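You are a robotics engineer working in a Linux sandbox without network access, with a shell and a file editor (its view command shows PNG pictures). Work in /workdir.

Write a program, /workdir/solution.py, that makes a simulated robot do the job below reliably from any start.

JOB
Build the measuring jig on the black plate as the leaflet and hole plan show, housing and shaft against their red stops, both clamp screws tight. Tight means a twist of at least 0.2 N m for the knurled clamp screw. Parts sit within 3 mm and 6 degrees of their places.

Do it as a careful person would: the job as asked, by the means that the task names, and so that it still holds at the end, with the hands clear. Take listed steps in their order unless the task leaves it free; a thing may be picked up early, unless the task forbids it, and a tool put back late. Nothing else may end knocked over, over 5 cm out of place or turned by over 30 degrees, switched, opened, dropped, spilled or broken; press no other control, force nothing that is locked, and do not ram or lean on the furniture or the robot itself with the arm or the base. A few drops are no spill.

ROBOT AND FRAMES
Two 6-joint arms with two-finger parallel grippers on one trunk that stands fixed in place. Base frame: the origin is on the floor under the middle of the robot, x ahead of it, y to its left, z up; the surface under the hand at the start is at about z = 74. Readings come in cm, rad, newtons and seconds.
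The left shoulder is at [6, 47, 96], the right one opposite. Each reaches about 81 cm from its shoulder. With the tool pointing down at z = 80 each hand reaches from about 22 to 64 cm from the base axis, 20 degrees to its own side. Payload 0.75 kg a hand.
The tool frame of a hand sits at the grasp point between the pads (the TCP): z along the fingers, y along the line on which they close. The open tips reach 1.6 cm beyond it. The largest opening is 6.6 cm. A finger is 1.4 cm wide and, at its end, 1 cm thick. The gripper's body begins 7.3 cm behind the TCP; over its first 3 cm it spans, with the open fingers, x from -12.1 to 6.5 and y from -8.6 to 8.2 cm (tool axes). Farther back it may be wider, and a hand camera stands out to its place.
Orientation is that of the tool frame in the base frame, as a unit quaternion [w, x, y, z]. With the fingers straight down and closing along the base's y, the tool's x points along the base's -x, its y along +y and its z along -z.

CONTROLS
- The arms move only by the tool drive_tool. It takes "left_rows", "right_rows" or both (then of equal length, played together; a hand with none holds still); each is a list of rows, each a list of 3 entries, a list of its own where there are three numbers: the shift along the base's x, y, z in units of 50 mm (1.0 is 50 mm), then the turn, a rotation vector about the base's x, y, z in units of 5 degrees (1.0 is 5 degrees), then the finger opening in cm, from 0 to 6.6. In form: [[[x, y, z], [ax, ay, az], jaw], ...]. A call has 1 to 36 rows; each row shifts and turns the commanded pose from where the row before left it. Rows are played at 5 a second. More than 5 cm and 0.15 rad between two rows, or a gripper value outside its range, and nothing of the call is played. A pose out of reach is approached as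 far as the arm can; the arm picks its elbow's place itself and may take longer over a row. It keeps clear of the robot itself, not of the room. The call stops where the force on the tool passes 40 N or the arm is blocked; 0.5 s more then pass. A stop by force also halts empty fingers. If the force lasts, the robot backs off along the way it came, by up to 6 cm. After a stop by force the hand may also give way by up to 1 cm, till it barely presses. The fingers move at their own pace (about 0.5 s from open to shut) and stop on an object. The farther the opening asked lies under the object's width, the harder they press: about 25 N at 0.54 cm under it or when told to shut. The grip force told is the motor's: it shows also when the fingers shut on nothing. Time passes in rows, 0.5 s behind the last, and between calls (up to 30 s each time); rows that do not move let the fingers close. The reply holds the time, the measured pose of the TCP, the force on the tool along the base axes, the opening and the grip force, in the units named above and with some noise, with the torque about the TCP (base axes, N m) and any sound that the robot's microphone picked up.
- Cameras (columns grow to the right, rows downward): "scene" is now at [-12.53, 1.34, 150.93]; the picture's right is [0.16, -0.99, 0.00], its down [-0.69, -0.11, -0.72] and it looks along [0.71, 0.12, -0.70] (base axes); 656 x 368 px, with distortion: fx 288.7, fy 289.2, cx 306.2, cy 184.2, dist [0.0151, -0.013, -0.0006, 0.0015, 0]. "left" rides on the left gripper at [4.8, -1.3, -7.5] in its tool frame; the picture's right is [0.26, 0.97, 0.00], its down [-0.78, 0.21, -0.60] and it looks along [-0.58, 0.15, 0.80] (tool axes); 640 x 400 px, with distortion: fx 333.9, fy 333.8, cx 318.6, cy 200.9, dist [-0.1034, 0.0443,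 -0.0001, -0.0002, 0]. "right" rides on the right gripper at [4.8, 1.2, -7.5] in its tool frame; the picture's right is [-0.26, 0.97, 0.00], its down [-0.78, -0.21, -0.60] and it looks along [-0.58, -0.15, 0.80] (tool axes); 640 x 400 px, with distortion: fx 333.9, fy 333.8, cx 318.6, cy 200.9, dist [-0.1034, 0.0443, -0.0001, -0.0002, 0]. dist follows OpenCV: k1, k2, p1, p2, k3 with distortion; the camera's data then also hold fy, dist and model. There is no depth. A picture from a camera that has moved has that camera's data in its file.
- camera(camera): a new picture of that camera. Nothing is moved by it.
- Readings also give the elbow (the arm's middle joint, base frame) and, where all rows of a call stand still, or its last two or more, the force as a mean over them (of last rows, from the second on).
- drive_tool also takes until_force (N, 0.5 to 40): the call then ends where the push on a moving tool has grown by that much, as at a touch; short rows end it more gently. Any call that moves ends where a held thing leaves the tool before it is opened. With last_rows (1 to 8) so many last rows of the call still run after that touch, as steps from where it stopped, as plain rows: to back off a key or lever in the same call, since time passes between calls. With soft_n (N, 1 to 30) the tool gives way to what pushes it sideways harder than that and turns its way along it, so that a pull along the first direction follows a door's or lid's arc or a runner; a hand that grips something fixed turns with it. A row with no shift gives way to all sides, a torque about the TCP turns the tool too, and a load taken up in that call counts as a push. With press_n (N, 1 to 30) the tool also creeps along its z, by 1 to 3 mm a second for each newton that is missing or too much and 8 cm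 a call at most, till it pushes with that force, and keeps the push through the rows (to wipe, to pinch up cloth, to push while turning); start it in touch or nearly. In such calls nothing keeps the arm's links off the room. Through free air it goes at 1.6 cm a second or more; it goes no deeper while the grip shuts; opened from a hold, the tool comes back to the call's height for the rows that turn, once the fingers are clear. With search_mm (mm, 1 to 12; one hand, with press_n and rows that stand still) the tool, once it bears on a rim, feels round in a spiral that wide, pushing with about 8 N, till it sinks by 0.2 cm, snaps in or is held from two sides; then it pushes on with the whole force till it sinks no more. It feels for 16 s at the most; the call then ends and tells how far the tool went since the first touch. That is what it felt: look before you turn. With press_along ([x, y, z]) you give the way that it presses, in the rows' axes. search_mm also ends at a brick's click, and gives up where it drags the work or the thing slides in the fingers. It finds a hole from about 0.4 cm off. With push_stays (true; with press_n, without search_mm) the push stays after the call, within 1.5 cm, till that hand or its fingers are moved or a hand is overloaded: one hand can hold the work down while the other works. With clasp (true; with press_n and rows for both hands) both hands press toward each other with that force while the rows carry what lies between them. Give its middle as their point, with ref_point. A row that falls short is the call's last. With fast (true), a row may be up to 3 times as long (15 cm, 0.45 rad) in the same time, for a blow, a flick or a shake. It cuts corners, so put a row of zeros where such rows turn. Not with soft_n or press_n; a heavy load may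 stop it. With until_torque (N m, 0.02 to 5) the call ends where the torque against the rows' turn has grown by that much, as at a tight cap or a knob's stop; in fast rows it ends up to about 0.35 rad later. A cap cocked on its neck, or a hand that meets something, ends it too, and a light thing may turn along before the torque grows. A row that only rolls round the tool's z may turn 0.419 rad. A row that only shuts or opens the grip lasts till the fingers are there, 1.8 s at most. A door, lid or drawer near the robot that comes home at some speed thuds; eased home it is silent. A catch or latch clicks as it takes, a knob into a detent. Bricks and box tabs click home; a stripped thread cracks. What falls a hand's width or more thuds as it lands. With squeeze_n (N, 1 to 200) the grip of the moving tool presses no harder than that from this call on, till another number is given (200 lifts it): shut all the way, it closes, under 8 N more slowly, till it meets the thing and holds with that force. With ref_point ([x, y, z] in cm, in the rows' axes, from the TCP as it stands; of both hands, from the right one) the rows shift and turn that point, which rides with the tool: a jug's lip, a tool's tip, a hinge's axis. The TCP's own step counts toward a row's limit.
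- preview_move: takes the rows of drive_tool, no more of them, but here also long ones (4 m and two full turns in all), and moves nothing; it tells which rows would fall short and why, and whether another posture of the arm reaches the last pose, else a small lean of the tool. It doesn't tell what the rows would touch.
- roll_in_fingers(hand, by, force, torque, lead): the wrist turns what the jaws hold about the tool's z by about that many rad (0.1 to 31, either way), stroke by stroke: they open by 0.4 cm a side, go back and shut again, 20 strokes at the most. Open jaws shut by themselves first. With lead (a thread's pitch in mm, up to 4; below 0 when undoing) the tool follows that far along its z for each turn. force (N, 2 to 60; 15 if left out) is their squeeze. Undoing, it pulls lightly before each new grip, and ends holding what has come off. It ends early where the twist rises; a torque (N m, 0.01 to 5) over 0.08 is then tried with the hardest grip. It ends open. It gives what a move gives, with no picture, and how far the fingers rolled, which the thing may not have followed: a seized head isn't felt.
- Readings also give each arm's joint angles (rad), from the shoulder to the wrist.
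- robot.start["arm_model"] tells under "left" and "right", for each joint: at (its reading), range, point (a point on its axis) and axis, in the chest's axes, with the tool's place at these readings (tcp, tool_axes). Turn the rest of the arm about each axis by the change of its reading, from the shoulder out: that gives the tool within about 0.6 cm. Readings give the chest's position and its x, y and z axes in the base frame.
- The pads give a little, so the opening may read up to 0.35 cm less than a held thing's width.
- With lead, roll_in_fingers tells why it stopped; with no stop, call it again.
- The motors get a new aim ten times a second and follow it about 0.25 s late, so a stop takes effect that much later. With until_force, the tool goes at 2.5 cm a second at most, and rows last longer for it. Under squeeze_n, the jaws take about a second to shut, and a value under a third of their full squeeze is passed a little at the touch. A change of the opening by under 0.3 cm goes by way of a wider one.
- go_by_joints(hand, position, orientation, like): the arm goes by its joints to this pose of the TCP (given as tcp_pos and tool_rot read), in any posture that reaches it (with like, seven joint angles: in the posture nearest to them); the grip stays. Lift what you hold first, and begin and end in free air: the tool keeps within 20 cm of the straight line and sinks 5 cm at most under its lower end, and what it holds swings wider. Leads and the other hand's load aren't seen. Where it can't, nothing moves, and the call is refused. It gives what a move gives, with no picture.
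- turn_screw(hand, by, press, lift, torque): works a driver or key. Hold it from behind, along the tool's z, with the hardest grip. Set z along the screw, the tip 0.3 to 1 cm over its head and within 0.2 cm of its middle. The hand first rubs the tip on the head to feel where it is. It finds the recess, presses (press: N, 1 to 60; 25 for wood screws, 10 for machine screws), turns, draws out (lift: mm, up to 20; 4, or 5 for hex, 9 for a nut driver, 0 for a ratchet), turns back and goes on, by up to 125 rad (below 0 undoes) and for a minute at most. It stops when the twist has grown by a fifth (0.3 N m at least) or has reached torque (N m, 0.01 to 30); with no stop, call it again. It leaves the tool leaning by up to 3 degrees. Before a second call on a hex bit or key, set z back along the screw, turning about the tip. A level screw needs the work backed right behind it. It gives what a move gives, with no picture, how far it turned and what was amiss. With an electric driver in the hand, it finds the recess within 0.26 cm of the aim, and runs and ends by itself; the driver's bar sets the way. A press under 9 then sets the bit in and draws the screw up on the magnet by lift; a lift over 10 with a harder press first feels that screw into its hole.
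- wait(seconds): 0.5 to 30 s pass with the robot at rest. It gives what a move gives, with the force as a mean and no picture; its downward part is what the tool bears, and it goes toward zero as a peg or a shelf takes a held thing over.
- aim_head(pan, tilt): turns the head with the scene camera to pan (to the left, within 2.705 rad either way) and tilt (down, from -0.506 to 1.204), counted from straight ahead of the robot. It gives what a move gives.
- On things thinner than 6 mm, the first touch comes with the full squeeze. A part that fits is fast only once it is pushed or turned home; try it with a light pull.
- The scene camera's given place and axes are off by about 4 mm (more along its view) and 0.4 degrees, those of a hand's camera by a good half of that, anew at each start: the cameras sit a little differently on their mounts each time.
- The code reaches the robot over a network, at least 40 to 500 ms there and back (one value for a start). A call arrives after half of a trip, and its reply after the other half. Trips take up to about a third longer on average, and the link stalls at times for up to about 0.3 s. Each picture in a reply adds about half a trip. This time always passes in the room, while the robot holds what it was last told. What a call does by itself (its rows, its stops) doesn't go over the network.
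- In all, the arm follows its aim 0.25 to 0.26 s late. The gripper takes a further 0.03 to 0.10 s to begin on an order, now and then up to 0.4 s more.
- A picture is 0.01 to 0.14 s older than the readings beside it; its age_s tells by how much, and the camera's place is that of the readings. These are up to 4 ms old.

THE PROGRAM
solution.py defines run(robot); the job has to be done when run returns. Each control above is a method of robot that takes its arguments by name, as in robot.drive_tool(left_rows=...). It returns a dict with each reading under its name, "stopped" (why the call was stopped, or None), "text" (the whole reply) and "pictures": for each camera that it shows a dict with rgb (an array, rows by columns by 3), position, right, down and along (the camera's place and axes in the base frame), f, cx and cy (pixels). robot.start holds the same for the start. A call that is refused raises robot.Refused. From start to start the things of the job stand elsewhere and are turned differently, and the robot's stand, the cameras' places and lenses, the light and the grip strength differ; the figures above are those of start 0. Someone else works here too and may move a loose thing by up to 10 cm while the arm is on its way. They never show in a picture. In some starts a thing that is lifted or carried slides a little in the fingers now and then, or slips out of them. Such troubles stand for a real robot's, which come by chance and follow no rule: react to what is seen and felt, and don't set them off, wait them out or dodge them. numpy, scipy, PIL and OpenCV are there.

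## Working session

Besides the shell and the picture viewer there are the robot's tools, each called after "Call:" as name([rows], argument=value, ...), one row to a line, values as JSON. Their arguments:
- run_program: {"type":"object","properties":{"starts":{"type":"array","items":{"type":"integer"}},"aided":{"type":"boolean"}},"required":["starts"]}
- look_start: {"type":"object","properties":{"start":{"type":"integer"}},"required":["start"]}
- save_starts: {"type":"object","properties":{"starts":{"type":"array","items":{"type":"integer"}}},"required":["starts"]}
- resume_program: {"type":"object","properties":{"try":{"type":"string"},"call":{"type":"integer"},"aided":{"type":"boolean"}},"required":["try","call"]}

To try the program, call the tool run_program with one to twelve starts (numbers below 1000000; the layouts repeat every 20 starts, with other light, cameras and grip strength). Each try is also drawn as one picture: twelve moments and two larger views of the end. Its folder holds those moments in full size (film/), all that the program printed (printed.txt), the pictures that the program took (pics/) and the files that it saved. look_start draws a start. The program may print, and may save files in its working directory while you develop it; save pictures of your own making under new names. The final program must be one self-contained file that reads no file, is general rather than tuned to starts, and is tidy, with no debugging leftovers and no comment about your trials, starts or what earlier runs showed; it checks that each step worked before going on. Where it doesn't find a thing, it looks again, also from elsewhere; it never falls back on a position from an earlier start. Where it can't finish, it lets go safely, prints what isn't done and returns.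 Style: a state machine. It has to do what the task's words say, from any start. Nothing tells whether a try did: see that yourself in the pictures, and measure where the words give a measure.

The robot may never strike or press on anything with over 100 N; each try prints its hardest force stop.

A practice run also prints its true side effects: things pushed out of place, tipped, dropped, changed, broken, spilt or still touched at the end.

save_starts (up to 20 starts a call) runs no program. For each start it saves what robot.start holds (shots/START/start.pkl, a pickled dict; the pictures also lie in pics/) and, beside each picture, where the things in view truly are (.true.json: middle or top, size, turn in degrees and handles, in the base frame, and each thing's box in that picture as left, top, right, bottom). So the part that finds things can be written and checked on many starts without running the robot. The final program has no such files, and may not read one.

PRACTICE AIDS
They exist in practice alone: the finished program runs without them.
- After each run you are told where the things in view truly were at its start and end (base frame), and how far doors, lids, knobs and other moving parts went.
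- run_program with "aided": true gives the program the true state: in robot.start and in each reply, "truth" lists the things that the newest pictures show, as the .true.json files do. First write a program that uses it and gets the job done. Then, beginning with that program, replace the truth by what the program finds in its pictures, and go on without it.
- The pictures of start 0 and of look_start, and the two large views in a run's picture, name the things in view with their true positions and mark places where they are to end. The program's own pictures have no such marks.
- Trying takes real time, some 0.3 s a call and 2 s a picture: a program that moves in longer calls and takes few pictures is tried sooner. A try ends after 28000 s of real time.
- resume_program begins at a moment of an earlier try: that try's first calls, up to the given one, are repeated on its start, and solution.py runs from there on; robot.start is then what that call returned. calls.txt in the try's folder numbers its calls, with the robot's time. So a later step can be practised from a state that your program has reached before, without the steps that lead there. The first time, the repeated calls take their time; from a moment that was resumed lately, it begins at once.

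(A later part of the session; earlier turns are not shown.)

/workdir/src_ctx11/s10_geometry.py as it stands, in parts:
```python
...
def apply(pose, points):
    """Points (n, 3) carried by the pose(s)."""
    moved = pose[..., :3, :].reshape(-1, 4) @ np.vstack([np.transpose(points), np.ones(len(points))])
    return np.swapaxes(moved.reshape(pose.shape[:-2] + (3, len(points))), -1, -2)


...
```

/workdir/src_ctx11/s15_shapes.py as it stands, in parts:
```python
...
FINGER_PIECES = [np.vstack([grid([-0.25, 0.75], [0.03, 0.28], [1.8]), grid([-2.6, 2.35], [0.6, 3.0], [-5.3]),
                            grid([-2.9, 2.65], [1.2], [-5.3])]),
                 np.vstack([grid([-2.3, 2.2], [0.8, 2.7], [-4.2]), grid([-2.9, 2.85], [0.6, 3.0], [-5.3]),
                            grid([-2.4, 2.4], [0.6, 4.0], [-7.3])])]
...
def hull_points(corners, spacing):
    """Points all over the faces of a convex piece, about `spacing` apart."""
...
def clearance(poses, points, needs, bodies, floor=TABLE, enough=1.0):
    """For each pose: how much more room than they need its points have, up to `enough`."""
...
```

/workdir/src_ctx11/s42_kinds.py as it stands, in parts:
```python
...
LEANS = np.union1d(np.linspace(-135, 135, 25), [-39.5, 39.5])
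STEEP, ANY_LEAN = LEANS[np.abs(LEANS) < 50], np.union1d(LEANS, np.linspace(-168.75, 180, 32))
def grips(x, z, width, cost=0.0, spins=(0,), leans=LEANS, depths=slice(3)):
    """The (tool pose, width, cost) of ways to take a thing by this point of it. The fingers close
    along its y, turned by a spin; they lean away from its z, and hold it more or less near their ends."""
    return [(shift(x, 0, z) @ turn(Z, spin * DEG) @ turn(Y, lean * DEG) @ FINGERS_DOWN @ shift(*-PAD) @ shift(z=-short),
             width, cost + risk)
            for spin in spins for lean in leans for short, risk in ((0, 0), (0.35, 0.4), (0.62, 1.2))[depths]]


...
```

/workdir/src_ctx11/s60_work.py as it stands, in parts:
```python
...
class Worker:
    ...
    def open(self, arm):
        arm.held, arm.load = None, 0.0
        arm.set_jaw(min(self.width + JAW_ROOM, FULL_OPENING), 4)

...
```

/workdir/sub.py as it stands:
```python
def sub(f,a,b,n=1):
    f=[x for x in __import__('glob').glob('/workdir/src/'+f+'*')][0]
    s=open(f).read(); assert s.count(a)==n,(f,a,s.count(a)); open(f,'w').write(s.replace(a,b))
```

```bash
cd /workdir && cat src/s40_scene.py src/s45_find.py
```

```text
# ---------------------------------------------------------------------------------------------
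# Colours, and the large things in the head camera's picture
# ---------------------------------------------------------------------------------------------

def chroma(view):
    """Logarithms of red and of blue against green, and the brightness."""
    logs = np.log(view.smooth + 8)
    return logs[..., 0] - logs[..., 1], logs[..., 2] - logs[..., 1], view.smooth.mean(-1)


def table_cover(view):
    """How surely each pixel shows the table's teal mat."""
    red, blue, _ = chroma(view)
    return ramp(-red, 0.22, 0.36) * ramp(-np.abs(blue), -0.42, -0.28)


def seen_as(view, image):
    """The function that tells what the image, a map of the view, holds at points in space."""
    return lambda points: sample(image.astype(np.float32), view.pixels(points))


def best_pose(poses, probes):
    """The pose, among or close to these, at which each set of probe points gets most from its function."""
    for step in (None, 0.5, 0.2):
        if step:
            moves = grid(*[np.arange(-3, 4) * step] * 3)
            poses = best @ shift(moves[:, 0], moves[:, 1]) @ turn(Z, moves[:, 2] * 2 * DEG)
        scores = np.ones(len(poses))
        for points, function in probes:
            scores = scores * function(apply(poses, points)).mean(-1)
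            keep = np.argsort(-scores)[:len(poses) // 4 + 300]
            poses, scores = poses[keep], scores[keep]
        best = poses[0]
    return best, scores[0]


def frame_points(half_x, half_y, count):
    """Points round a rectangle."""
    along = np.linspace(-1, 1, count)
    return np.vstack([grid(along, [-1, 1], [0]), grid([-1, 1], along[1:-1], [0])]) * [half_x, half_y, 0]


def poses_on_table(height):
    spots = grid(np.arange(26, 96, 1.5), np.arange(-60, 61, 1.5), np.arange(-30, 31, 5))
    return shift(spots[:, 0], spots[:, 1], height) @ turn(Z, spots[:, 2] * DEG)


def find_plate(view, table_height):
    """The plate's pose in the view's frame: a dark rectangle with the mat around it. None if unsure."""
    mat, brightness = table_cover(view), chroma(view)[2]
    dark = (1 - mat) * ramp(-brightness / np.median(brightness[mat > 0.5]), -1.7, -1.1)
    probes = [(frame_points(10.6, 19, 4) + [-0.6, 0, -1], mat), (grid([-4.5, 1.5, 4.5], np.arange(-10.5, 11, 6), [0]), dark),
              (frame_points(7.6, 15.4, 9), 1 - mat), (frame_points(9.8, 17.8, 9) + [-0.8, 0, 0], mat)]
    pose, score = best_pose(poses_on_table(table_height - TABLE), [(points, seen_as(view, image)) for points, image in probes])
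    return pose if score > 0.25 else None


def find_sheets(view, plate):
    """The poses of the leaflet and the hole plan: pale borders that lean back behind the plate."""
    mat, (red, blue, brightness) = table_cover(view), chroma(view)
    pale = ramp(-np.hypot(red, blue), -0.35, -0.2) * ramp(brightness / np.median(brightness[mat > 0.5]), 0.7, 1.1)
    face = turn(Y, -60 * DEG) @ shift(x=14.85)
    probes = [(grid([-1.6], np.linspace(-19, 19, 7), [0]), mat), (apply(face, frame_points(14.0, 20.2, 7)), pale),
              (apply(face, frame_points(15.9, 22.0, 7)), 1 - pale), (apply(face, grid([-13.8, -9, -3], np.linspace(-19, 19, 7), [0])), 1 - mat)]
    poses, sheets = poses_on_table(plate[Z, 3] + TABLE), []
    poses = poses[poses[:, X, 3] > plate[X, 3] + 6]
    for _ in range(2):
        pose, score = best_pose(poses, [(points, seen_as(view, image)) for points, image in probes])
        if score > 0.25:
            sheets.append(pose)
        poses = poses[length(place(poses) - place(pose)) > 30]
    return sheets


def bare_mat(views):
    """A map of where any of the views shows the mat itself."""
    def cover(spots):
        spots = np.c_[spots, np.full(len(spots), TABLE)]
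        return np.max([seen_as(view, table_cover(view))(spots) * view.inside(view.pixels(spots))
                       * (unit(spots - place(view.pose))[:, Z] < -0.35) for view in views], 0)

    bare = Lookup(cover, [-45, -90], [65, 90], 0.4)
    bare.values = cv2.morphologyEx(bare.values, cv2.MORPH_OPEN, np.ones((3, 3)))
    return bare


def mat_outline(bare, known):
    """Corners (x, y) of the mat, as far as it is known or the map shows it."""
    cover = cv2.morphologyEx(np.uint8(bare.values > 0.5), cv2.MORPH_OPEN, np.ones((5, 5)))
    _, labels, stats, _ = cv2.connectedComponentsWithStats(cover)
    areas = stats[1:, cv2.CC_STAT_AREA]
    points = np.vstack([known, bare.points[np.isin(labels, 1 + np.nonzero(areas > 0.1 * areas.max(initial=0))[0]).ravel()]])
    return points[ConvexHull(points).vertices]


def within(outline, points, margin):
    planes = ConvexHull(outline).equations
    return (planes[:, :2] @ points[:, :2].T + planes[:, 2:]).max(0) < -margin


def settle_sheet(pose, bare):
    """Move a sheet to where the bare mat ends before it and beside it."""
    def rim(offset):
        return np.vstack([grid([-offset], np.linspace(-20, 20, 21), [0]), grid([1, 2, 3, 4], [-21 - offset, 21 + offset], [0])])

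    moves = grid(np.arange(-3, 3.1, 0.75), np.arange(-3, 3.1, 0.75), np.arange(-10, 11, 2.5) * DEG)
    probes = [(np.vstack([rim(0.4), rim(1.0)]), lambda points: 0.5 + bare(points)),
              (np.vstack([rim(-0.4), rim(-1.0)]), lambda points: 1.1 - bare(points))]
    return best_pose(pose @ shift(moves[:, 0], moves[:, 1]) @ turn(Z, moves[:, 2]), probes)[0]


# ---------------------------------------------------------------------------------------------
# Finding things: colours in several views mark out space, shapes are laid into it, edges decide
# ---------------------------------------------------------------------------------------------

def colour_covers(view):
    """How surely each pixel shows the mat, and each of the things' colours."""
    red, blue, _ = chroma(view)
    mat = table_cover(view).astype(np.float32)

    def around(image, weight):
        small = cv2.resize(np.dstack([image * weight, weight + 1e-3]), None, fx=0.25, fy=0.25, interpolation=cv2.INTER_AREA)
        small = cv2.GaussianBlur(small, (0, 0), 7)
        return cv2.resize(small[..., 0] / small[..., 1], image.shape[::-1])

    plain = mat
    for _ in range(3):
        redder = cv2.GaussianBlur(red, (0, 0), 0.8) - around(red, plain)
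        plain = mat * ramp(-np.hypot(redder * np.where(redder > 0, 1, 0.6), 0.6 * (blue - around(blue, plain))), -0.125, -0.05)
    mat = plain
    covers = {'mat': mat, 'blue': ramp(blue, 0.33, 0.5) * ramp(-red, 0.1, 0.3),
              'red': ramp(red, 0.45, 0.7) * ramp(blue, -0.45, -0.3),
              'green': ramp(-red, 0.4, 0.6) * ramp(-blue, 0.22, 0.38),
              'yellow': ramp(red, -0.2, -0.05) * ramp(-red, -0.6, -0.4) * ramp(-blue, 0.3, 0.5)}
    covers['grey'] = np.maximum(1 - sum(covers.values()), 0)
    return covers


def depths(shape, pose, eye, rays, grow=0.0):
    """How far along each unit ray the posed shape begins."""
    eye, rays = apply(inverse(pose), eye[None])[0], rays @ pose[:3, :3]
    toward = shape.centre - eye
    near = toward @ toward - np.maximum(rays @ toward, 0) ** 2 < (shape.radius + 2 * grow) ** 2
    found = np.full(len(rays), np.inf)
    found[near] = shape.entry(eye, rays[near], grow)
    return found


def heights(bodies, spots):
    """Height of the topmost surface over each (x, y)."""
    eye = np.r_[spots.mean(0), 1e4]
    rays = unit(np.c_[spots, np.zeros(len(spots))] - eye)
    tops = [eye[Z] + rays[:, Z] * depths(shape, pose, eye, rays) for shape, pose in bodies]
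    return np.max(tops + [np.full(len(spots), TABLE)], 0)


class Clues:
    """What a view shows beyond the known bodies, at half its resolution. Where one of them is the
    background (`backed`), a grey thing cannot be told from it."""

    def __init__(self, view, mat, walls, grow=0.2):
        self.view, self.eye, self.grow = view, place(view.pose), grow
        self.shape = view.grey[::2, ::2].shape
        self.rays = view.rays(2 * grid(*map(np.arange, self.shape))[:, ::-1])
        self.covers = {colour: cover[::2, ::2].ravel() for colour, cover in colour_covers(view).items()}
        landing = self.eye + self.rays * ((TABLE - self.eye[Z]) / np.minimum(self.rays[:, Z], -1e-3))[:, None]
        self.backed = np.zeros(len(self.rays), bool)
        self.depth = np.where(within(mat, landing, 0.3), np.inf, 0)
        for (shape, pose), margin in [(body, 0.12) for body in view.fingers] + [(body, 1.0) for body in walls]:
            open_ = np.nonzero(self.depth)[0]
            self.depth[open_[np.isfinite(depths(shape, pose, self.eye, self.rays[open_], margin))]] = 0

    def explain(self, shape, pose, colour):
        """Account for a body. On a large flat top, what differs from it in brightness still counts."""
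        depth = depths(shape, pose, self.eye, self.rays, self.grow)
        front = np.nonzero(depth < self.depth)[0]
        self.depth[front] = depth[front]
        self.covers[colour][front] = self.covers['grey'][front] = 0
        self.backed[front] = True
        if shape in (PLATE, PIN_RACK, SCREW_RACK):
            self.covers['yellow'][front] *= cv2.medianBlur(np.uint8(255 * self.covers['yellow'].reshape(self.shape)), 5).ravel()[front] / 255
            local = apply(inverse(pose), self.eye + self.rays[front] * depth[front, None])
            top = shape.corners[shape.corners[:, Z] == shape.corners[:, Z].max()].max(0)
            top = front[(local[:, Z] > top[Z]) & (np.abs(local[:, :2]) < top[:2] - 0.5).all(1)]
            if len(top) > 200:
                shade = np.log(cv2.medianBlur(np.uint8(self.view.grey), 9)[::2, ::2].ravel()[top] + 8.0)
                self.backed[top] = False
                coloured = sum(self.covers[one][top] for one in ('blue', 'red', 'green', 'yellow'))
                self.covers['grey'][top] = ramp(np.abs(shade - np.median(shade)), 0.2, 0.45) * np.maximum(1 - coloured, 0)

    def weigh(self, points, colour):
        """For each point: how much this view has to say, and from -1 to 1 whether it shows the colour."""
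        pixels, distance = self.view.pixels(points), length(points - self.eye.astype(points.dtype))
        inside, (columns, rows) = self.view.inside(pixels), (pixels.T / 2 + 0.5).astype(np.int32)
        cells = inside * (rows * self.shape[1] + columns)
        weight = inside * (distance < self.depth[cells] + 2 * self.grow) * np.minimum(28 / distance, 1.2) ** 2
        verdict = 1.3 * self.covers[colour] - 0.7 * self.covers['mat'] - 0.3
        if colour == 'grey':
            weight *= 1 - 0.75 * self.backed[cells]
        else:
            verdict += 0.55 * self.covers['grey']
        return weight, verdict[cells]


def evidence(clues, points, colour):
    points, total, weights = np.asfortranarray(points, np.float32), 0.0, 0.3
    for one in clues:
        weight, verdict = one.weigh(points, colour)
        total, weights = total + weight * verdict, weights + weight
    return total / weights


def lay_into(kind, seed, field, ground):
    """The (score, pose) at which the kind best fills the field, for each way to lie and to face.
    A small thing close to a higher one may also lean or hang at any angle."""
    shape, small, found = kind.shape, kind.shape.radius < 5.3, []

    def rank(poses, feet, lie):
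        if lie is not None:
            under = apply(poses, feet - shape.centre)
            poses[:, Z, 3] += (ground(under) - under[..., Z]).max(1)
        scores = field(apply(poses, kind.filling - shape.centre)).mean(1)
        scores -= np.maximum(field(apply(poses, kind.halo - shape.centre)), 0).mean(1)
        scores -= 0.08 if lie is None else 0.15 * length(poses[:, Z, :3] - lie[Z, :3])
        order = np.argsort(-scores)
        return poses[order], scores[order]

    def improve(poses, feet, lie):
        lean = 0.2 * (small and feet is kind.feet)
        for spread in (1.0, 1.0, 0.6, 0.4, 0.2) if lie is not None and small else (1.4, 1.0, 1.0, 0.7, 0.5, 0.4, 0.3, 0.2, 0.1):
            poses = np.repeat(poses[:8], 24, 0)
            moves = RANDOM.normal(size=(len(poses), 6)) * spread * np.r_[np.full(3, 0.1 * shape.radius), lean, lean, 0.2]
            moves[::24], moves[::2, 3:5], moves[::3, 5] = 0, 0, 0
            poses[:, :3, 3] += moves[:, :3]
            poses[:, :3, :3] = Rotation.from_rotvec(moves[:, 3:]).as_matrix() @ poses[:, :3, :3]
            poses, scores = rank(poses, feet, lie)
        return scores[0], poses[0] @ shift(*-shape.centre)

    ways = [(lie, kind.feet) for lie in kind.lies]
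    if kind.spigot and ground(seed) > TABLE + 1.5:
        ways.append((UPRIGHT, kind.feet[kind.feet[:, Z] > shape.corners[:, Z].min() + kind.spigot - 0.02]))
    filled = field.points[(field.values.ravel() > 0.6 * field.values.max()) & (length(field.points[:, :2] - seed) < 2)]
    if small and ground.values.max() > TABLE + 1 and len(filled):
        ways.append((None, kind.feet))
    for lie, feet in ways:
        if lie is None:
            poses = shift(*RANDOM.choice(filled, 2000).T)
            poses[:, :3, :3] = Rotation.from_quat(RANDOM.normal(size=(2000, 4))).as_matrix()
            poses = poses @ shift(*(shape.centre - RANDOM.choice(kind.filling, 2000)).T)
        else:
            steps = np.linspace(-0.6, 0.6, 7) * min(shape.radius, 6)
            spots = grid(steps, steps, [0] if abs(lie[Z, Z]) == 1 and len(kind.twins) > 2 else np.arange(0, 360, 15) * DEG)
            poses = shift(seed[X] + spots[:, 0], seed[Y] + spots[:, 1]) @ turn(Z, spots[:, 2]) @ lie
        poses, scores = rank(poses, feet, lie)
        poses = poses[scores > max(scores[0] - 0.3, -0.1)]
        for _ in range(4):
            if len(poses):
                alike = np.einsum('pij,tij->pt', poses[:, :3, :3], poses[0, :3, :3] @ kind.twins[:, :3, :3]).max(1) > 2.2
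                found.append(improve(poses[alike], feet, lie))
                poses = poses[~alike]
    return found


def recognise(kinds, seed, clues, bodies):
    """The likeliest (merit, thing) of these kinds around the seed."""
    reach = max(kind.shape.radius + 0.6 * min(kind.shape.radius, 6) for kind in kinds) + 0.5
    step = max(0.17, reach / 36)
    ground = Lookup(lambda spots: heights(bodies, spots), seed[:2] - reach, seed[:2] + reach, step)
    probes = np.c_[seed[:2] + min(reach / 3, 3) * grid([-1, 0, 1], [-1, 0, 1]), np.full(9, ground(seed) + 1.2)]
    says = np.array([one.weigh(probes, 'grey')[0].sum() for one in clues])
    clues = [clues[k] for k in np.argsort(-says)[:6] if says[k] > 0.5]
    if not clues:
        return 0.0, None
    field = Lookup(lambda points: evidence(clues, points, kinds[0].colour) * (points[:, Z] > ground(points) - step / 2),
                   np.r_[seed[:2] - reach, TABLE - step], np.r_[seed[:2] + reach, min(ground.values.max() + 7, 8)], step)
    guesses = sorted([(score, pose, kind) for kind in kinds for score, pose in lay_into(kind, seed, field, ground)],
                     key=lambda guess: -guess[0])
    guesses = [guess for guess in guesses[:10] if guess[0] > max(0.1, guesses[0][0] - 0.25)]
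    views, results = [one.view for one in clues], []
    for stage, count in enumerate((10, 3)):
        results = []
        for score, pose, kind in guesses[:count]:
            lean = 0.004 if kind.shape.radius > 5.3 else 0.08
            reaches = (0.3, 0.2, 0.12, 0.08) if stage else np.geomspace(0.3 + 0.08 * kind.shape.radius, 0.2, 4 if lean > 0.01 else 8)
            pose, support, extent = fit(kind.shape, pose, views[:3 + 2 * stage], (0.4, 0.4, 0.15, lean, lean, 0.3), bodies, reaches)
            DEBUG and print('      ', kind.name, seed, '%.2f %.2f %.0f' % (score, support, extent), place(pose), pose[2, :3], stage)
            results.append((support * extent / (extent + 3) + 0.25 * score, score, pose, kind))
        results.sort(key=lambda result: -result[0])
        guesses = [result[1:] for result in results if result[0] > max(0.45, results[0][0] - 0.15)]
    return (results[0][0], Thing(results[0][3], results[0][2])) if results else (0.0, None)


def find_things(clues, known, centre, reach):
    """The things within reach of the centre that the clues show and that are not known yet, and
    the places where something shows that is not recognised."""
    things, doubts = list(known), []

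    def missing(kinds):
        return [kind for kind in kinds if sum(thing.kind is kind for thing in things) < kind.count]

    def taken(seed, among):
        return any(thing.shape.distance(apply(inverse(thing.pose), np.r_[seed, thing.middle()[Z]][None]))[0] < 0.5
                   for thing in among if thing.kind is not PIN_RACKS)

    for one in clues:
        one.explain(PLATE, UPRIGHT, 'grey')
        for thing in things:
            one.explain(thing.shape, thing.pose, thing.kind.colour)
    for group in LOOKALIKES:
        if not missing(group):
            continue
        bodies = [(PLATE, UPRIGHT)] + [(thing.shape, thing.pose) for thing in things]
        ground = Lookup(lambda spots: heights(bodies, spots), centre - reach, centre + reach, 0.6)
        blur = 0.3 * group[0].shape.radius / ground.step
        strength = np.max([evidence(clues, np.c_[ground.points, ground.values.ravel() + lift], group[0].colour)
                           for lift in (0.6, 1.9, 3.6, 5.6)[:4 if SCREWS in group else 2]], 0).reshape(ground.size)
        strength = ramp(strength, 0.2, 0.6)
        strength = cv2.GaussianBlur(strength, (0, 0), blur) - cv2.GaussianBlur(strength, (0, 0), 3.5 * blur)
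        DEBUG and MAPS.append(strength)
        peaks = np.nonzero(((strength == cv2.dilate(strength, np.ones((5, 5)))) & (strength > 0.08)).ravel())[0]
        for seed in ground.points[peaks[np.argsort(-strength.ravel()[peaks])][:sum(kind.count for kind in missing(group)) + 4]]:
            if missing(group) and not taken(seed, [thing for thing in things if thing.kind in group]):
                for _ in range(3):
                    merit, thing = recognise(missing(group), seed, clues, bodies)
                    if not 0.3 < merit < 0.66 or thing.shape.radius < 5.3:
                        break
                if merit > 0.66:
                    things.append(thing)
                    bodies.append((thing.shape, thing.pose))
                    for one in clues:
                        one.explain(thing.shape, thing.pose, thing.kind.colour)
                else:
                    doubts.append((merit, seed, group))
        if missing([PIN_RACKS]):
            break
    doubts = [seed for _, seed, group in sorted(doubts, key=lambda doubt: -doubt[0])
              if missing(group) and not taken(seed, things)]
    return things[len(known):], doubts
DEBUG = False; MAPS = []
def LOG(*a): print(*a)
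```

```bash
cd /workdir && cat sub.py st.sh sb.sh tw.py && for s in 21 33 10; do grep -n -B4 -A3 '!! [0-9]* .*orce' runs/018_start$s/log.txt | cut -c1-220 | head -30; echo ----; done
```

```text
def sub(f,a,b,n=1):
    f=[x for x in __import__('glob').glob('/workdir/src/'+f+'*')][0]
    s=open(f).read(); assert s.count(a)==n,(f,a,s.count(a)); open(f,'w').write(s.replace(a,b))
#!/bin/bash
# states and setbacks
grep -E "^\[|SETBACK|!!|^search" runs/$1/log.txt | grep -vE "^\[(choose|recover)" | cut -c1-230 | sed -E 's/ pic ([0-9]*) sim [0-9]*/ p\1/; s/ real [0-9]* cpu [0-9]*//; s/ +/ /g; s/\[ /[/g; s/ \]/]/g'
#!/bin/bash
# sb.sh run_start pattern before after
grep -vE '^    edge|along|inspect |^\[(choose|recover)' /workdir/runs/$1/log.txt | sed -E 's/ +/ /g; s/\[ /[/g; s/ \]/]/g; s/ real [0-9]+ cpu [0-9]+//' | cut -c1-200 | grep -B${3:-8} -A${4:-4} -m${5:-1} -E "$2"
import sys,re
for r in sys.argv[1:]:
    print('\n==',r,end=''); on=False
    for l in open('/workdir/runs/%s/log.txt'%r):
        w=l.replace('[',' ').replace(']',' ').split()
        if l.startswith(('[run_down','[tighten')): on=True; print('\n',w[0],w[2],end=' ')
        elif l.startswith('[') : on=False
        if not on or not w: continue
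        if w[0]=='arc': print('(%s %.0f lean %.0f%s)'%(w[1],float(w[2]),float(w[3]),'c' if float(w[4])<0 else 'd'),end=' ')
        elif w[0]=='stroke': print('%d%s'%(round(float(w[3])*100),'' if float(w[1])>2.3 else '!'+w[1]),end=' ')
        elif w[0]=='screw': print('z'+w[4],end=' ')
        elif w[0]=='SETBACK': print('**',l[8:80].strip(),end=' ')
print()
650-    edge want [ 0.96 -2.12  3.68] left [ 0.96 -1.83  3.18 -0.66 -0.3   0.13] F [0.8, -1.4, -6.3] dq [-0.32 -4.78  3.24 -3.48 -9.57  3.14] False 0.0
651-    truth [-12.2 -24.3  -0.6] yaw -73.0 tilt 0 est-true [ 0.57 -0.85 -0.46]
652-[put] call 723 pic 112 sim 1047 real 1523 cpu 53 lean 40c
653-    sync True [-0.86 -4.32  0.28  5.11 -0.41 -4.85] [ 1.33  6.05 -1.62 -2.23  1.77  0.58 -1.5   3.24 -0.89  1.61  1.95  1.66]
654:   !! 726 stopped in row 5 (left hand): the force on the tool passed its limit at 40 N (the readings are from after the stop); the commanded pose is now the measured one {'stopped in row 5 (left hand)': 'the force on
655-SETBACK the left arm was stopped: stopped in row 5 (left hand): the force on the tool passed its limit at 40 N (the readings are from after the stop); the commanded pose is now the measured one
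656-    truth [-12.2 -24.3  -0.6] yaw -73.0 tilt 0 est-true [ 0.57 -0.85 -0.46]
657-[recover] call 726 pic 112 sim 1052 real 1529 cpu 53 
658-    sync False [-0.21 -1.47  2.15 -0.62 -4.04 -3.7 ] [ 1.33  6.05 -1.62 -2.23  1.77  0.58 -1.5   3.24 -0.89  1.61  1.95  1.66]
659:   !! 729 stopped in row 5 (left hand): the force on the tool passed its limit at 40 N (the readings are from after the stop); the commanded pose is now the measured one {'stopped in row 5 (left hand)': 'the force on
660-SETBACK the left arm was stopped: stopped in row 5 (left hand): the force on the tool passed its limit at 40 N (the readings are from after the stop); the commanded pose is now the measured one
661-[recover] call 729 pic 112 sim 1056 real 1533 cpu 54 
662-    sync False [-0.33 -2.41  4.12 -0.33 -9.3   3.67] [ 1.33  6.05 -1.62 -2.23  1.77  0.58 -1.5   3.24 -0.89  1.61  1.95  1.66]
----
527-    edge want [ 1.26 -0.53  3.71] left [ 1.16 -0.53  3.41  0.02 -0.25  0.44] F [8.0, -16.1, -8.2] dq [ 0.09 -4.82  0.37  6.14  0.16 -7.16] False 0.0
528-    truth [ -4.4 -26.2  -0.6] yaw -159.0 tilt 0 est-true [-0.33 -0.43  0.46]
529-[put] call 613 pic 98 sim 1093 real 1499 cpu 55 lean 40c
530-    sync True [-0.44  1.46 -8.89 -0.82  7.39  1.2 ] [-1.04 -0.24 -1.59 -1.36 -2.45  5.23  2.04 -1.78 -8.93 -3.4   0.15  2.69]
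531:   !! 616 stopped in row 6 (left hand): the force on the tool passed its limit at 40 N (the readings are from after the stop); the commanded pose is now the measured one {'stopped in row 6 (left hand)': 'the force on
532-SETBACK the left arm was stopped: stopped in row 6 (left hand): the force on the tool passed its limit at 40 N (the readings are from after the stop); the commanded pose is now the measured one
533-    truth [ -4.4 -26.2  -0.6] yaw -159.0 tilt 0 est-true [-0.33 -0.43  0.46]
534-[recover] call 616 pic 98 sim 1098 real 1507 cpu 55 
----
494-   locate ['0.92', '0.61', '0.96', '0.96'] [ 0.2   0.13 -0.5  -0.    0.01 -0.19] [-1.61 20.31 -1.22]
495-    edge want [  1.12   0.12 -12.23] left [  0.75   0.58 -11.99  -0.11  -0.16  -0.73] F [-24.4, 11.2, 23.6] dq [  1.19  21.24   1.74   0.63 -24.37  13.16] True 0.0
496-    edge want [  0.75   0.58 -11.99] left [  0.65   0.58 -11.89  -0.11  -0.16  -0.73] F [-12.5, 5.5, 26.6] dq [  0.89  21.6    0.64   1.22 -22.55  11.5 ] True 0.0
497-   locate ['0.93', '0.97', '0.97'] [ 0.2  -0.07 -0.35 -0.    0.01 -0.06] [-1.59 20.31 -1.26]
498:   !! 580 stopped in row 1 (left hand): the force on the tool passed its limit at 46 N (the readings are from after the stop); the commanded pose is now the measured one {'stopped in row 1 (left hand)': 'the force on
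499-SETBACK the left arm was stopped: stopped in row 1 (left hand): the force on the tool passed its limit at 46 N (the readings are from after the stop); the commanded pose is now the measured one
500-    truth [-3.6 20.  -1.1] yaw -89.0 tilt 89 est-true [-0.85  0.48 -1.59]
501-[recover] call 580 pic 92 sim 1064 real 1410 cpu 43 
----
```

```bash
cd /workdir && sed -n 655,690p runs/018_start21/log.txt | cut -c1-190; python3 - <<'E'
import os,glob
for r in ('018_start21',):
    print(os.listdir('runs/'+r))
E
sed -n 722,733p runs/018_start21/calls.txt | cut -c1-400
```

```text
SETBACK the left arm was stopped: stopped in row 5 (left hand): the force on the tool passed its limit at 40 N (the readings are from after the stop); the commanded pose is now the measured 
    truth [-12.2 -24.3  -0.6] yaw -73.0 tilt 0 est-true [ 0.57 -0.85 -0.46]
[recover] call 726 pic 112 sim 1052 real 1529 cpu 53 
    sync False [-0.21 -1.47  2.15 -0.62 -4.04 -3.7 ] [ 1.33  6.05 -1.62 -2.23  1.77  0.58 -1.5   3.24 -0.89  1.61  1.95  1.66]
   !! 729 stopped in row 5 (left hand): the force on the tool passed its limit at 40 N (the readings are from after the stop); the commanded pose is now the measured one {'stopped in row 5 (
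SETBACK the left arm was stopped: stopped in row 5 (left hand): the force on the tool passed its limit at 40 N (the readings are from after the stop); the commanded pose is now the measured 
[recover] call 729 pic 112 sim 1056 real 1533 cpu 54 
    sync False [-0.33 -2.41  4.12 -0.33 -9.3   3.67] [ 1.33  6.05 -1.62 -2.23  1.77  0.58 -1.5   3.24 -0.89  1.61  1.95  1.66]
   no rings 25
   in hand 0.78 0.78 21.9 [-0.53 -0.19 -0.21 -0.39 -1.22 -0.09] 3.54
    edge want [ 1.72  0.54 -6.25] left [-0.92 -1.78  1.68  0.32  0.52 -0.26] F [-3.2, 4.2, 1.8] dq [-2.59 -2.67  2.48 -9.52 -4.93  1.85] False 0.0
    edge want [-0.92 -1.78 -3.  ] left [-1.45 -1.2   0.13  0.32  0.57 -0.62] F [-2.2, 5.4, 3.0] dq [-2.86  0.08  1.02 -5.59 -2.63  3.2 ] False 0.0
    edge want [-1.45 -1.2  -3.  ] left [-1.8  -0.22 -3.1   0.63  0.57 -0.99] F [0.2, 3.3, 4.5] dq [-2.65  6.54 -2.97  1.44  0.85  2.53] False 0.0
    edge want [-1.8  -0.22 -5.  ] left [-1.68  0.62 -4.96  0.72  0.46 -1.03] F [-0.9, 5.1, 6.2] dq [-2.69  7.    3.28 -3.95 -6.71 10.95] False 0.0
   laid -0.06 [ 1.55 -0.64 -0.67 -0.72 -0.46  1.03]
   no rings 28
   locate ['0.85', '0.88', '0.88'] [-0.84  0.32 -0.02  0.72  0.35 -0.34] [-14.01 -12.75  -2.08]
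[choose] call 742 pic 114 sim 1071 real 1555 cpu 54 
[inspect] call 742 pic 114 sim 1071 real 1555 cpu 54 
    sync True [-0.51 -4.25  0.14  0.82 -0.68 -1.86] [ 1.33 -1.94 -1.16 -6.57  0.64  0.57  0.57  0.13  0.69 -1.17  1.3   3.63]
   trim 30 [-0.01 -0.06 -0.15 -0.01  0.01  0.  ]
    sync True [  0.42   6.2  -14.55   5.73   4.8  -13.99] [ 1.33 -1.94  3.79 -3.87  0.64 -0.26  0.85 -1.5   0.69 -1.17  0.31  3.63]
   trim 25 [ 0.01 -0.15 -0.02 -0.01 -0.05  0.01]
    sync True [ 3.31 -0.14 -1.31  1.63 -1.69  3.58] [-0.36  0.31  3.79 -3.87  1.6  -0.26  0.85 -1.5  -0.11  2.83  0.31 -0.37]
    sync True [-3.86 -6.42  4.24  0.02  0.19  0.14] [-3.98  2.89  4.2  -0.42 -3.28 -2.48  0.14 -0.92 -2.66 -0.65 -0.47 -2.91]
   trim 28 [ 0.14 -0.01  0.03 -0.02  0.03  0.01]
   inspect stop pin A9 False 0.89 14.7 [ 0.21 -0.05  0.04  0.12  1.04 -0.  ] []
   inspect stop pin A5 False 0.85 30.4 [ 0.03 -0.04 -0.08  0.1   0.04 -0.  ] []
   inspect stop pin A3 False 0.86 30.5 [-0.04 -0.01 -0.05 -0.06 -0.17  0.  ] []
   inspect stop pin C2 False 0.86 30.6 [ 0.03 -0.05 -0.02  0.07  0.09 -0.  ] []
   inspect rest post B5 False 0.89 34.4 [ 0.06 -0.1   0.1   0.64  0.09 -0.  ] []
   inspect rest post B3 False 0.86 34.8 [ 0.08 -0.04  0.11  0.14  0.32  0.  ] []
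   inspect rest post C4 False 0.88 34.8 [-0.01  0.04  0.11 -0.04 -0.13  0.  ] []
   inspect heel post E4 False 0.87 32.6 [-0.04 -0.07  0.    0.36 -0.16 -0.  ] []
   inspect heel post B7 False 0.87 33.3 [ 0.08 -0.08  0.04  0.29  0.18 -0.  ] []
   inspect shaft the vees False 0.84 68.6 [ 0.87 -0.09  0.06 -0.   -0.06  0.09] [-0.87]
['log.txt', 'film', 'calls.txt', 'solution.py', 'fits.pkl', 'printed.txt', 'pics', 'st', 'film.png']
722 1046.2 s drive_tool
723 1047.2 s drive_tool
724 1049.7 s drive_tool
725 1050.5 s go_by_joints
726 1052.1 s drive_tool
727 1053.2 s drive_tool
728 1054.1 s go_by_joints
729 1055.6 s drive_tool
730 1057.6 s drive_tool
731 1058.5 s go_by_joints
732 1060.5 s drive_tool
733 1062.7 s drive_tool
```

```bash
cd /workdir && python3 - <<'E'
from sub import sub
# G: memory
sub('s15','''        return np.min([(planes[:, :3] @ points.T + planes[:, 3:]).max(0) for planes in self.planes], axis=0)
''','''        return np.concatenate([np.min([(planes[:, :3] @ some.T + planes[:, 3:]).max(0) for planes in self.planes], axis=0)
                               for some in batches(points, 4000)])
''')
sub('s10','''def grid(*axes):''','''def batches(items, size):
    return np.array_split(items, len(items) // size + 1)


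def grid(*axes):''')
sub('s15','''    world, needs = apply(poses, points), np.broadcast_to(needs, len(points))
''','''    if len(poses) > 300:
        return np.concatenate([clearance(some, points, needs, bodies, floor, enough) for some in batches(poses, 300)])
    world, needs = apply(poses, points), np.broadcast_to(needs, len(points))
''')
# A: thick finger end
sub('s15','''FINGER_POINTS = np.vstack([hull_points(FINGER_PIECES[0], 0.7), hull_points(FINGER_PIECES[1], 1.5)])
''','''FINGER_END = grid([-0.25, 0.75], [0.92], [1.6])
FINGER_POINTS = np.vstack([hull_points(np.vstack([FINGER_PIECES[0], FINGER_END]), 0.7), hull_points(FINGER_PIECES[1], 1.5)])
''')
# E: depths
sub('s42','''def grips(x, z, width, cost=0.0, spins=(0,), leans=LEANS, depths=slice(3)):''','''def grips(x, z, width, cost=0.0, spins=(0,), leans=LEANS, shorts=(0, 0.35, 0.62)):''')
sub('s42','''             width, cost + risk)
            for spin in spins for lean in leans for short, risk in ((0, 0), (0.35, 0.4), (0.62, 1.2))[depths]]''','''             width, cost + risk)
            for spin in spins for lean in leans for short, risk in zip(shorts, (0, 0.4, 1.2))]''')
sub('s42','STEEP, slice(1)), mass=0.26)','STEEP, [0]), mass=0.26)')
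sub('s42','[0, 180], STEEP, slice(2))','[0, 180], STEEP, [0, 0.2])')
sub('s55','STEEP, slice(1))]','STEEP, [0])]')
E
cat tp.py ts.py smoke.py | head -150
```

```text
from fx import *
import dv
G['LOG']=lambda *a,**k:None
def load(k):
    runs=sorted(glob.glob('/workdir/runs/01[6-9]_start*/st/start')+glob.glob('/workdir/runs/0[2-9]*_start*/st/start'))
    runs=[r.split('/')[3] for r in runs if int(r.split('/')[3].split('start')[1])%20==k]
    if runs:
        c=state(runs[0],min(int(n[:-4]) for n in os.listdir('/workdir/runs/%s/st'%runs[0]) if n[0]!='s')).cell
        c.things=[(lambda n:(n))(Thing(t.kind,t.pose)) for t in c.things]; return c
    c=thaw(glob.glob('/workdir/runs/01[23]_start%d/cell.pkl'%k)[0]); c.sheets,T=pickle.load(open('/workdir/things%d.pkl'%k,'rb')); K={k.name:k for k in ALL_KINDS}
    c.things=[Thing(K[n],p) for n,p in T]; c.seen_mat=mat_outline(bare_mat(c.views),c.seen_mat); return c
tl=lambda T:'%3.0f%s'%(np.arccos(min(1,-T[2,2]))/DEG,'c' if T[2,0]<0 else 'd')
nm=lambda K:K.name.split()[0 if K not in(SCREWS,BALLS) else 1][:5]
def step(c,F,seat,m,quiet=False):
    th=m.thing
    if isinstance(m,Sweep):
        print(' SWEEP',nm(th.kind),th.middle().round(1),m.arm.side[0],tl(m.start),(place(m.end)-place(m.start)).round(1)[:2],'%.1f'%Planner(c,th).grasp_cost(m.after),end=';'); th.pose=m.after; th.rescues+=1; return
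    if m.rough: print(" HAUL",th.middle().round(1),"w%.1f"%m.width,end="")
    if not quiet and (m.cost>3.5 or m.seat is not seat): print(' %s>%s %s %.1f%s%s;'%(nm(th.kind),m.seat.name[-4:],m.arm.side[0],m.cost,tl(m.tool),tl(m.stance@m.hold)),end='')
    th.pose=m.seat.pose; th.seat=seat if m.seat is seat else None
if __name__=='__main__':
  for k in map(int,sys.argv[1].split(',')):
    c=load(k); F=Foreman(c); t=time.process_time(); print('==',k,centre(k)[:2]); n=0
    while F.open_seats() and n<40:
        seat=F.open_seats()[0]; m=F.early_move(); n+=1
        if m: print(' early',end='')
        m=m or F.next_move(seat)
        if m is None:
            C=[th for th in F.loose() if th.kind is seat.kind]; print(' NO ROUTE',seat.kind.name,seat.name,[th.middle().round(1) for th in C],end='')
            th=C[0] if C else Thing(seat.kind,seat.pose); th.pose,th.seat=seat.pose,seat; c.things=list(dict.fromkeys(c.things+[th])); continue
        step(c,F,seat,m)
    print('\n  moves',n,'cpu %.0f'%(time.process_time()-t))
# stress: one thing displaced at a random time; plan until it is seated
from tp import *
from map import draw
seed=int(sys.argv[1]); N=int(sys.argv[2]); LS=[0,1,5,8,11,14,16,18,2,3,6,7,10,12,17]
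only=[int(a) for a in sys.argv[3].split(',')] if len(sys.argv)>3 else None
def make(n):
    r=np.random.default_rng(seed*1000+n); k=LS[r.integers(len(LS))]; c=load(k); F=Foreman(c)
    j=r.integers(18)
    for seat in JIG[:j]:
        C=[t for t in F.loose() if t.kind is seat.kind]; th=C[r.integers(len(C))] if C else Thing(seat.kind,seat.pose); th.pose,th.seat=seat.pose,seat; c.things=list(dict.fromkeys(c.things+[th]))
    C=[t for t in F.loose() if t.kind is JIG[j].kind]
    if not C: return None
    th=C[r.integers(len(C))]; K=th.kind
    while 1:
        a,d=r.uniform(0,6.3),r.uniform(3,10); at=th.middle()+d*np.array([np.cos(a),np.sin(a),0]); lie=K.lies[r.integers(len(K.lies))] if r.random()<.4 else K.lies[0]
        ly=turn(Z,r.uniform(0,6.3))@lie@shift(*-K.shape.centre); P=shift(at[0],at[1],TABLE-apply(ly,K.shape.corners)[:,2].min())@ly
        sk=apply(P,K.shape.skin)
        if distance_to(Planner(c,th).obstacles,sk+[0,0,.05]).min()>.2 and within(c.seen_mat,sk,1).all(): break
    th.pose=P
    for o in C:
        if o is not th: c.things.remove(o)
    return k,c,F,th,JIG[j]
for n in only or range(N):
    s=make(n)
    if not s: continue
    k,c,F,th,seat=s; t=time.process_time(); print(n,'L%d'%k,nm(th.kind),th.middle().round(1),'up %.1f'%th.pose[2,2],end=':'); ok=False
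    for _ in range(14):
        m=F.next_move(seat)
        if m is None: break
        step(c,F,seat,m)
        if m.thing.seat: ok=True; break
    print(' OK' if ok else ' FAIL','%.0f'%(time.process_time()-t))
    if not ok: save([draw(c)],1,'/tmp/f_%d_%d.png'%(seed,n))
# offline smoke test of the execution with ideal joints and "perfect" perception
import os,sys; os.makedirs('/tmp/sm',exist_ok=True)
from tp import *
import dv
os.chdir('/tmp/sm'); os.system('rm -rf /tmp/sm/*')
G=dv.__dict__; exec(open('/workdir/src/xh.py').read(),G); G['_fit']=lambda shape,pose,views,*a,**k:(pose,.9,10.)
os.chdir('/workdir'); c=load(int(sys.argv[1])); os.chdir('/tmp/sm')
w=G['Wire'](c.robot); job=Job(w); job.cell=c; c.robot=w; job.foreman.cell=job.worker.cell=c
for a in c.arms: a.robot=w
for a in c.arms: w.r.cmd[a.side]=a.shoulder@forward(a.aim)
fk=w.r; dt=fk.drive_tool
def drive(**kw):
    out=dt(**kw)
    for a in c.arms:
        shut=out[a.side+'_opening']==0
        if shut: out[a.side+'_opening']=job.worker.width-.14
        out[a.side+'_moment']=[0,0,.5 if shut and any(t.kind is SCREWS and t.seat and not t.tight and t.pose[2,3]<4.3 for t in c.things) else 0]
    return out
fk.drive_tool=drive
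pr=Arm.press
Arm.press=lambda s,p,t,w=0,e=0:(s.edge(p,t),0.)[1]
if len(sys.argv)>2: JIG[:]=[JIG[k] for k in eval(sys.argv[2])]
job.run(job.choose); print(fk.calls,fk.rows)
```

```bash
cd /workdir && python3 - <<'E'
import glob,re,numpy as np
R=[]
for f in glob.glob('runs/018_*/log.txt')+glob.glob('runs/017_*/log.txt'):
    kind=''
    for l in open(f):
        if l.startswith(('[fetch','[shove')): kind=re.sub(r'.*cpu \d+ ','',l).split('[')[0].strip()
        if l.startswith('   grip'):
            w=[float(x) for x in l.replace('[',' ').replace(']',' ').split()[1:]]
            R.append((np.hypot(w[0],w[2]),kind,f[5:17],w))
d=np.array([r[0] for r in R]); print(len(d),np.percentile(d,[50,75,90,95,98]))
for r in sorted(R,key=lambda r:-r[0])[:25]: print('%.1f'%r[0],r[1],r[2],r[3])
E
```

```text
519 [1.04201727 1.50357656 1.96805386 2.50272644 3.80810319]
18.5 clamp screw 018_start2/l [11.33, -0.0, 14.66, 0.0, 1.32, -0.0, 0.01, 2.6]
17.0 clamp screw 018_start2/l [11.12, -0.0, 12.81, 0.0, 1.23, -0.0, 0.01, 2.6]
13.8 clamp screw 018_start2/l [8.15, -0.0, 11.12, 0.0, 0.9, -0.0, 0.0, 2.6]
10.1 clamp screw 017_start13/ [-8.51, -0.0, -5.43, -0.0, 0.15, -0.0, 2.48, 2.6]
6.0 strap 018_start36/ [-2.45, 0.0, 5.47, -0.0, 0.14, 0.0, 0.0, 1.8]
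5.3 clamp screw 017_start4/l [-1.46, -0.0, 5.05, 0.0, 0.04, -0.0, 2.47, 2.6]
4.7 vee block 018_start10/ [-3.77, 0.0, -2.75, -0.0, -0.19, -0.0, 2.77, 2.8]
4.5 vee block 018_start26/ [-1.42, -0.0, -4.31, -0.0, -0.26, 0.0, 2.75, 2.8]
4.5 strap 017_start10/ [-3.21, -0.0, 3.19, -0.0, -0.09, -0.0, 1.71, 1.8]
4.4 vee block 018_start21/ [-3.18, -0.0, 3.03, 0.0, -0.43, 0.0, 2.78, 2.8]
4.0 strap 018_start23/ [-3.99, -0.0, -0.53, 0.0, -0.65, -0.0, 1.71, 1.8]
3.4 strap 018_start38/ [0.87, 0.0, -3.31, 0.0, -0.05, -0.0, 1.7, 1.8]
3.4 strap 018_start12/ [-0.81, -0.0, 3.32, -0.0, -0.55, -0.0, 0.0, 1.8]
3.1 clamp screw 018_start27/ [-2.43, -0.0, 1.91, -0.0, 0.33, -0.0, 2.47, 2.6]
3.0 vee block 018_start27/ [-2.95, 0.0, -0.54, 0.0, 0.23, -0.0, 2.76, 2.8]
2.9 shaft 017_start15/ [2.56, -0.0, -1.32, 0.0, 0.19, 0.0, 2.35, 2.4]
2.9 rest post 018_start12/ [0.74, 0.0, -2.77, 0.0, -0.13, 0.0, 1.67, 1.8]
2.9 strap 017_start9/l [2.82, 0.0, -0.44, -0.0, -0.34, -0.0, 1.66, 1.8]
2.7 shaft 017_start17/ [2.69, 0.0, 0.53, -0.0, 0.14, -0.0, 2.31, 2.4]
2.7 stop pin 018_start2/l [2.72, -0.0, -0.29, -0.0, -0.06, -0.0, 1.06, 1.2]
2.7 vee block 017_start15/ [2.72, -0.0, 0.27, 0.0, 0.37, -0.0, 2.76, 2.8]
2.7 strap 017_start6/l [-2.39, -0.0, 1.32, 0.0, -0.05, 0.0, 1.68, 1.8]
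2.7 stop pin 017_start3/l [0.02, -0.0, -2.66, 0.0, 0.11, -0.0, 1.1, 1.2]
2.7 stop pin 017_start2/l [2.64, -0.0, -0.32, -0.0, -0.23, -0.0, 1.09, 1.2]
2.6 housing 017_start15/ [2.56, -0.0, -0.05, 0.0, 0.23, -0.0, 3.53, 3.5]
```

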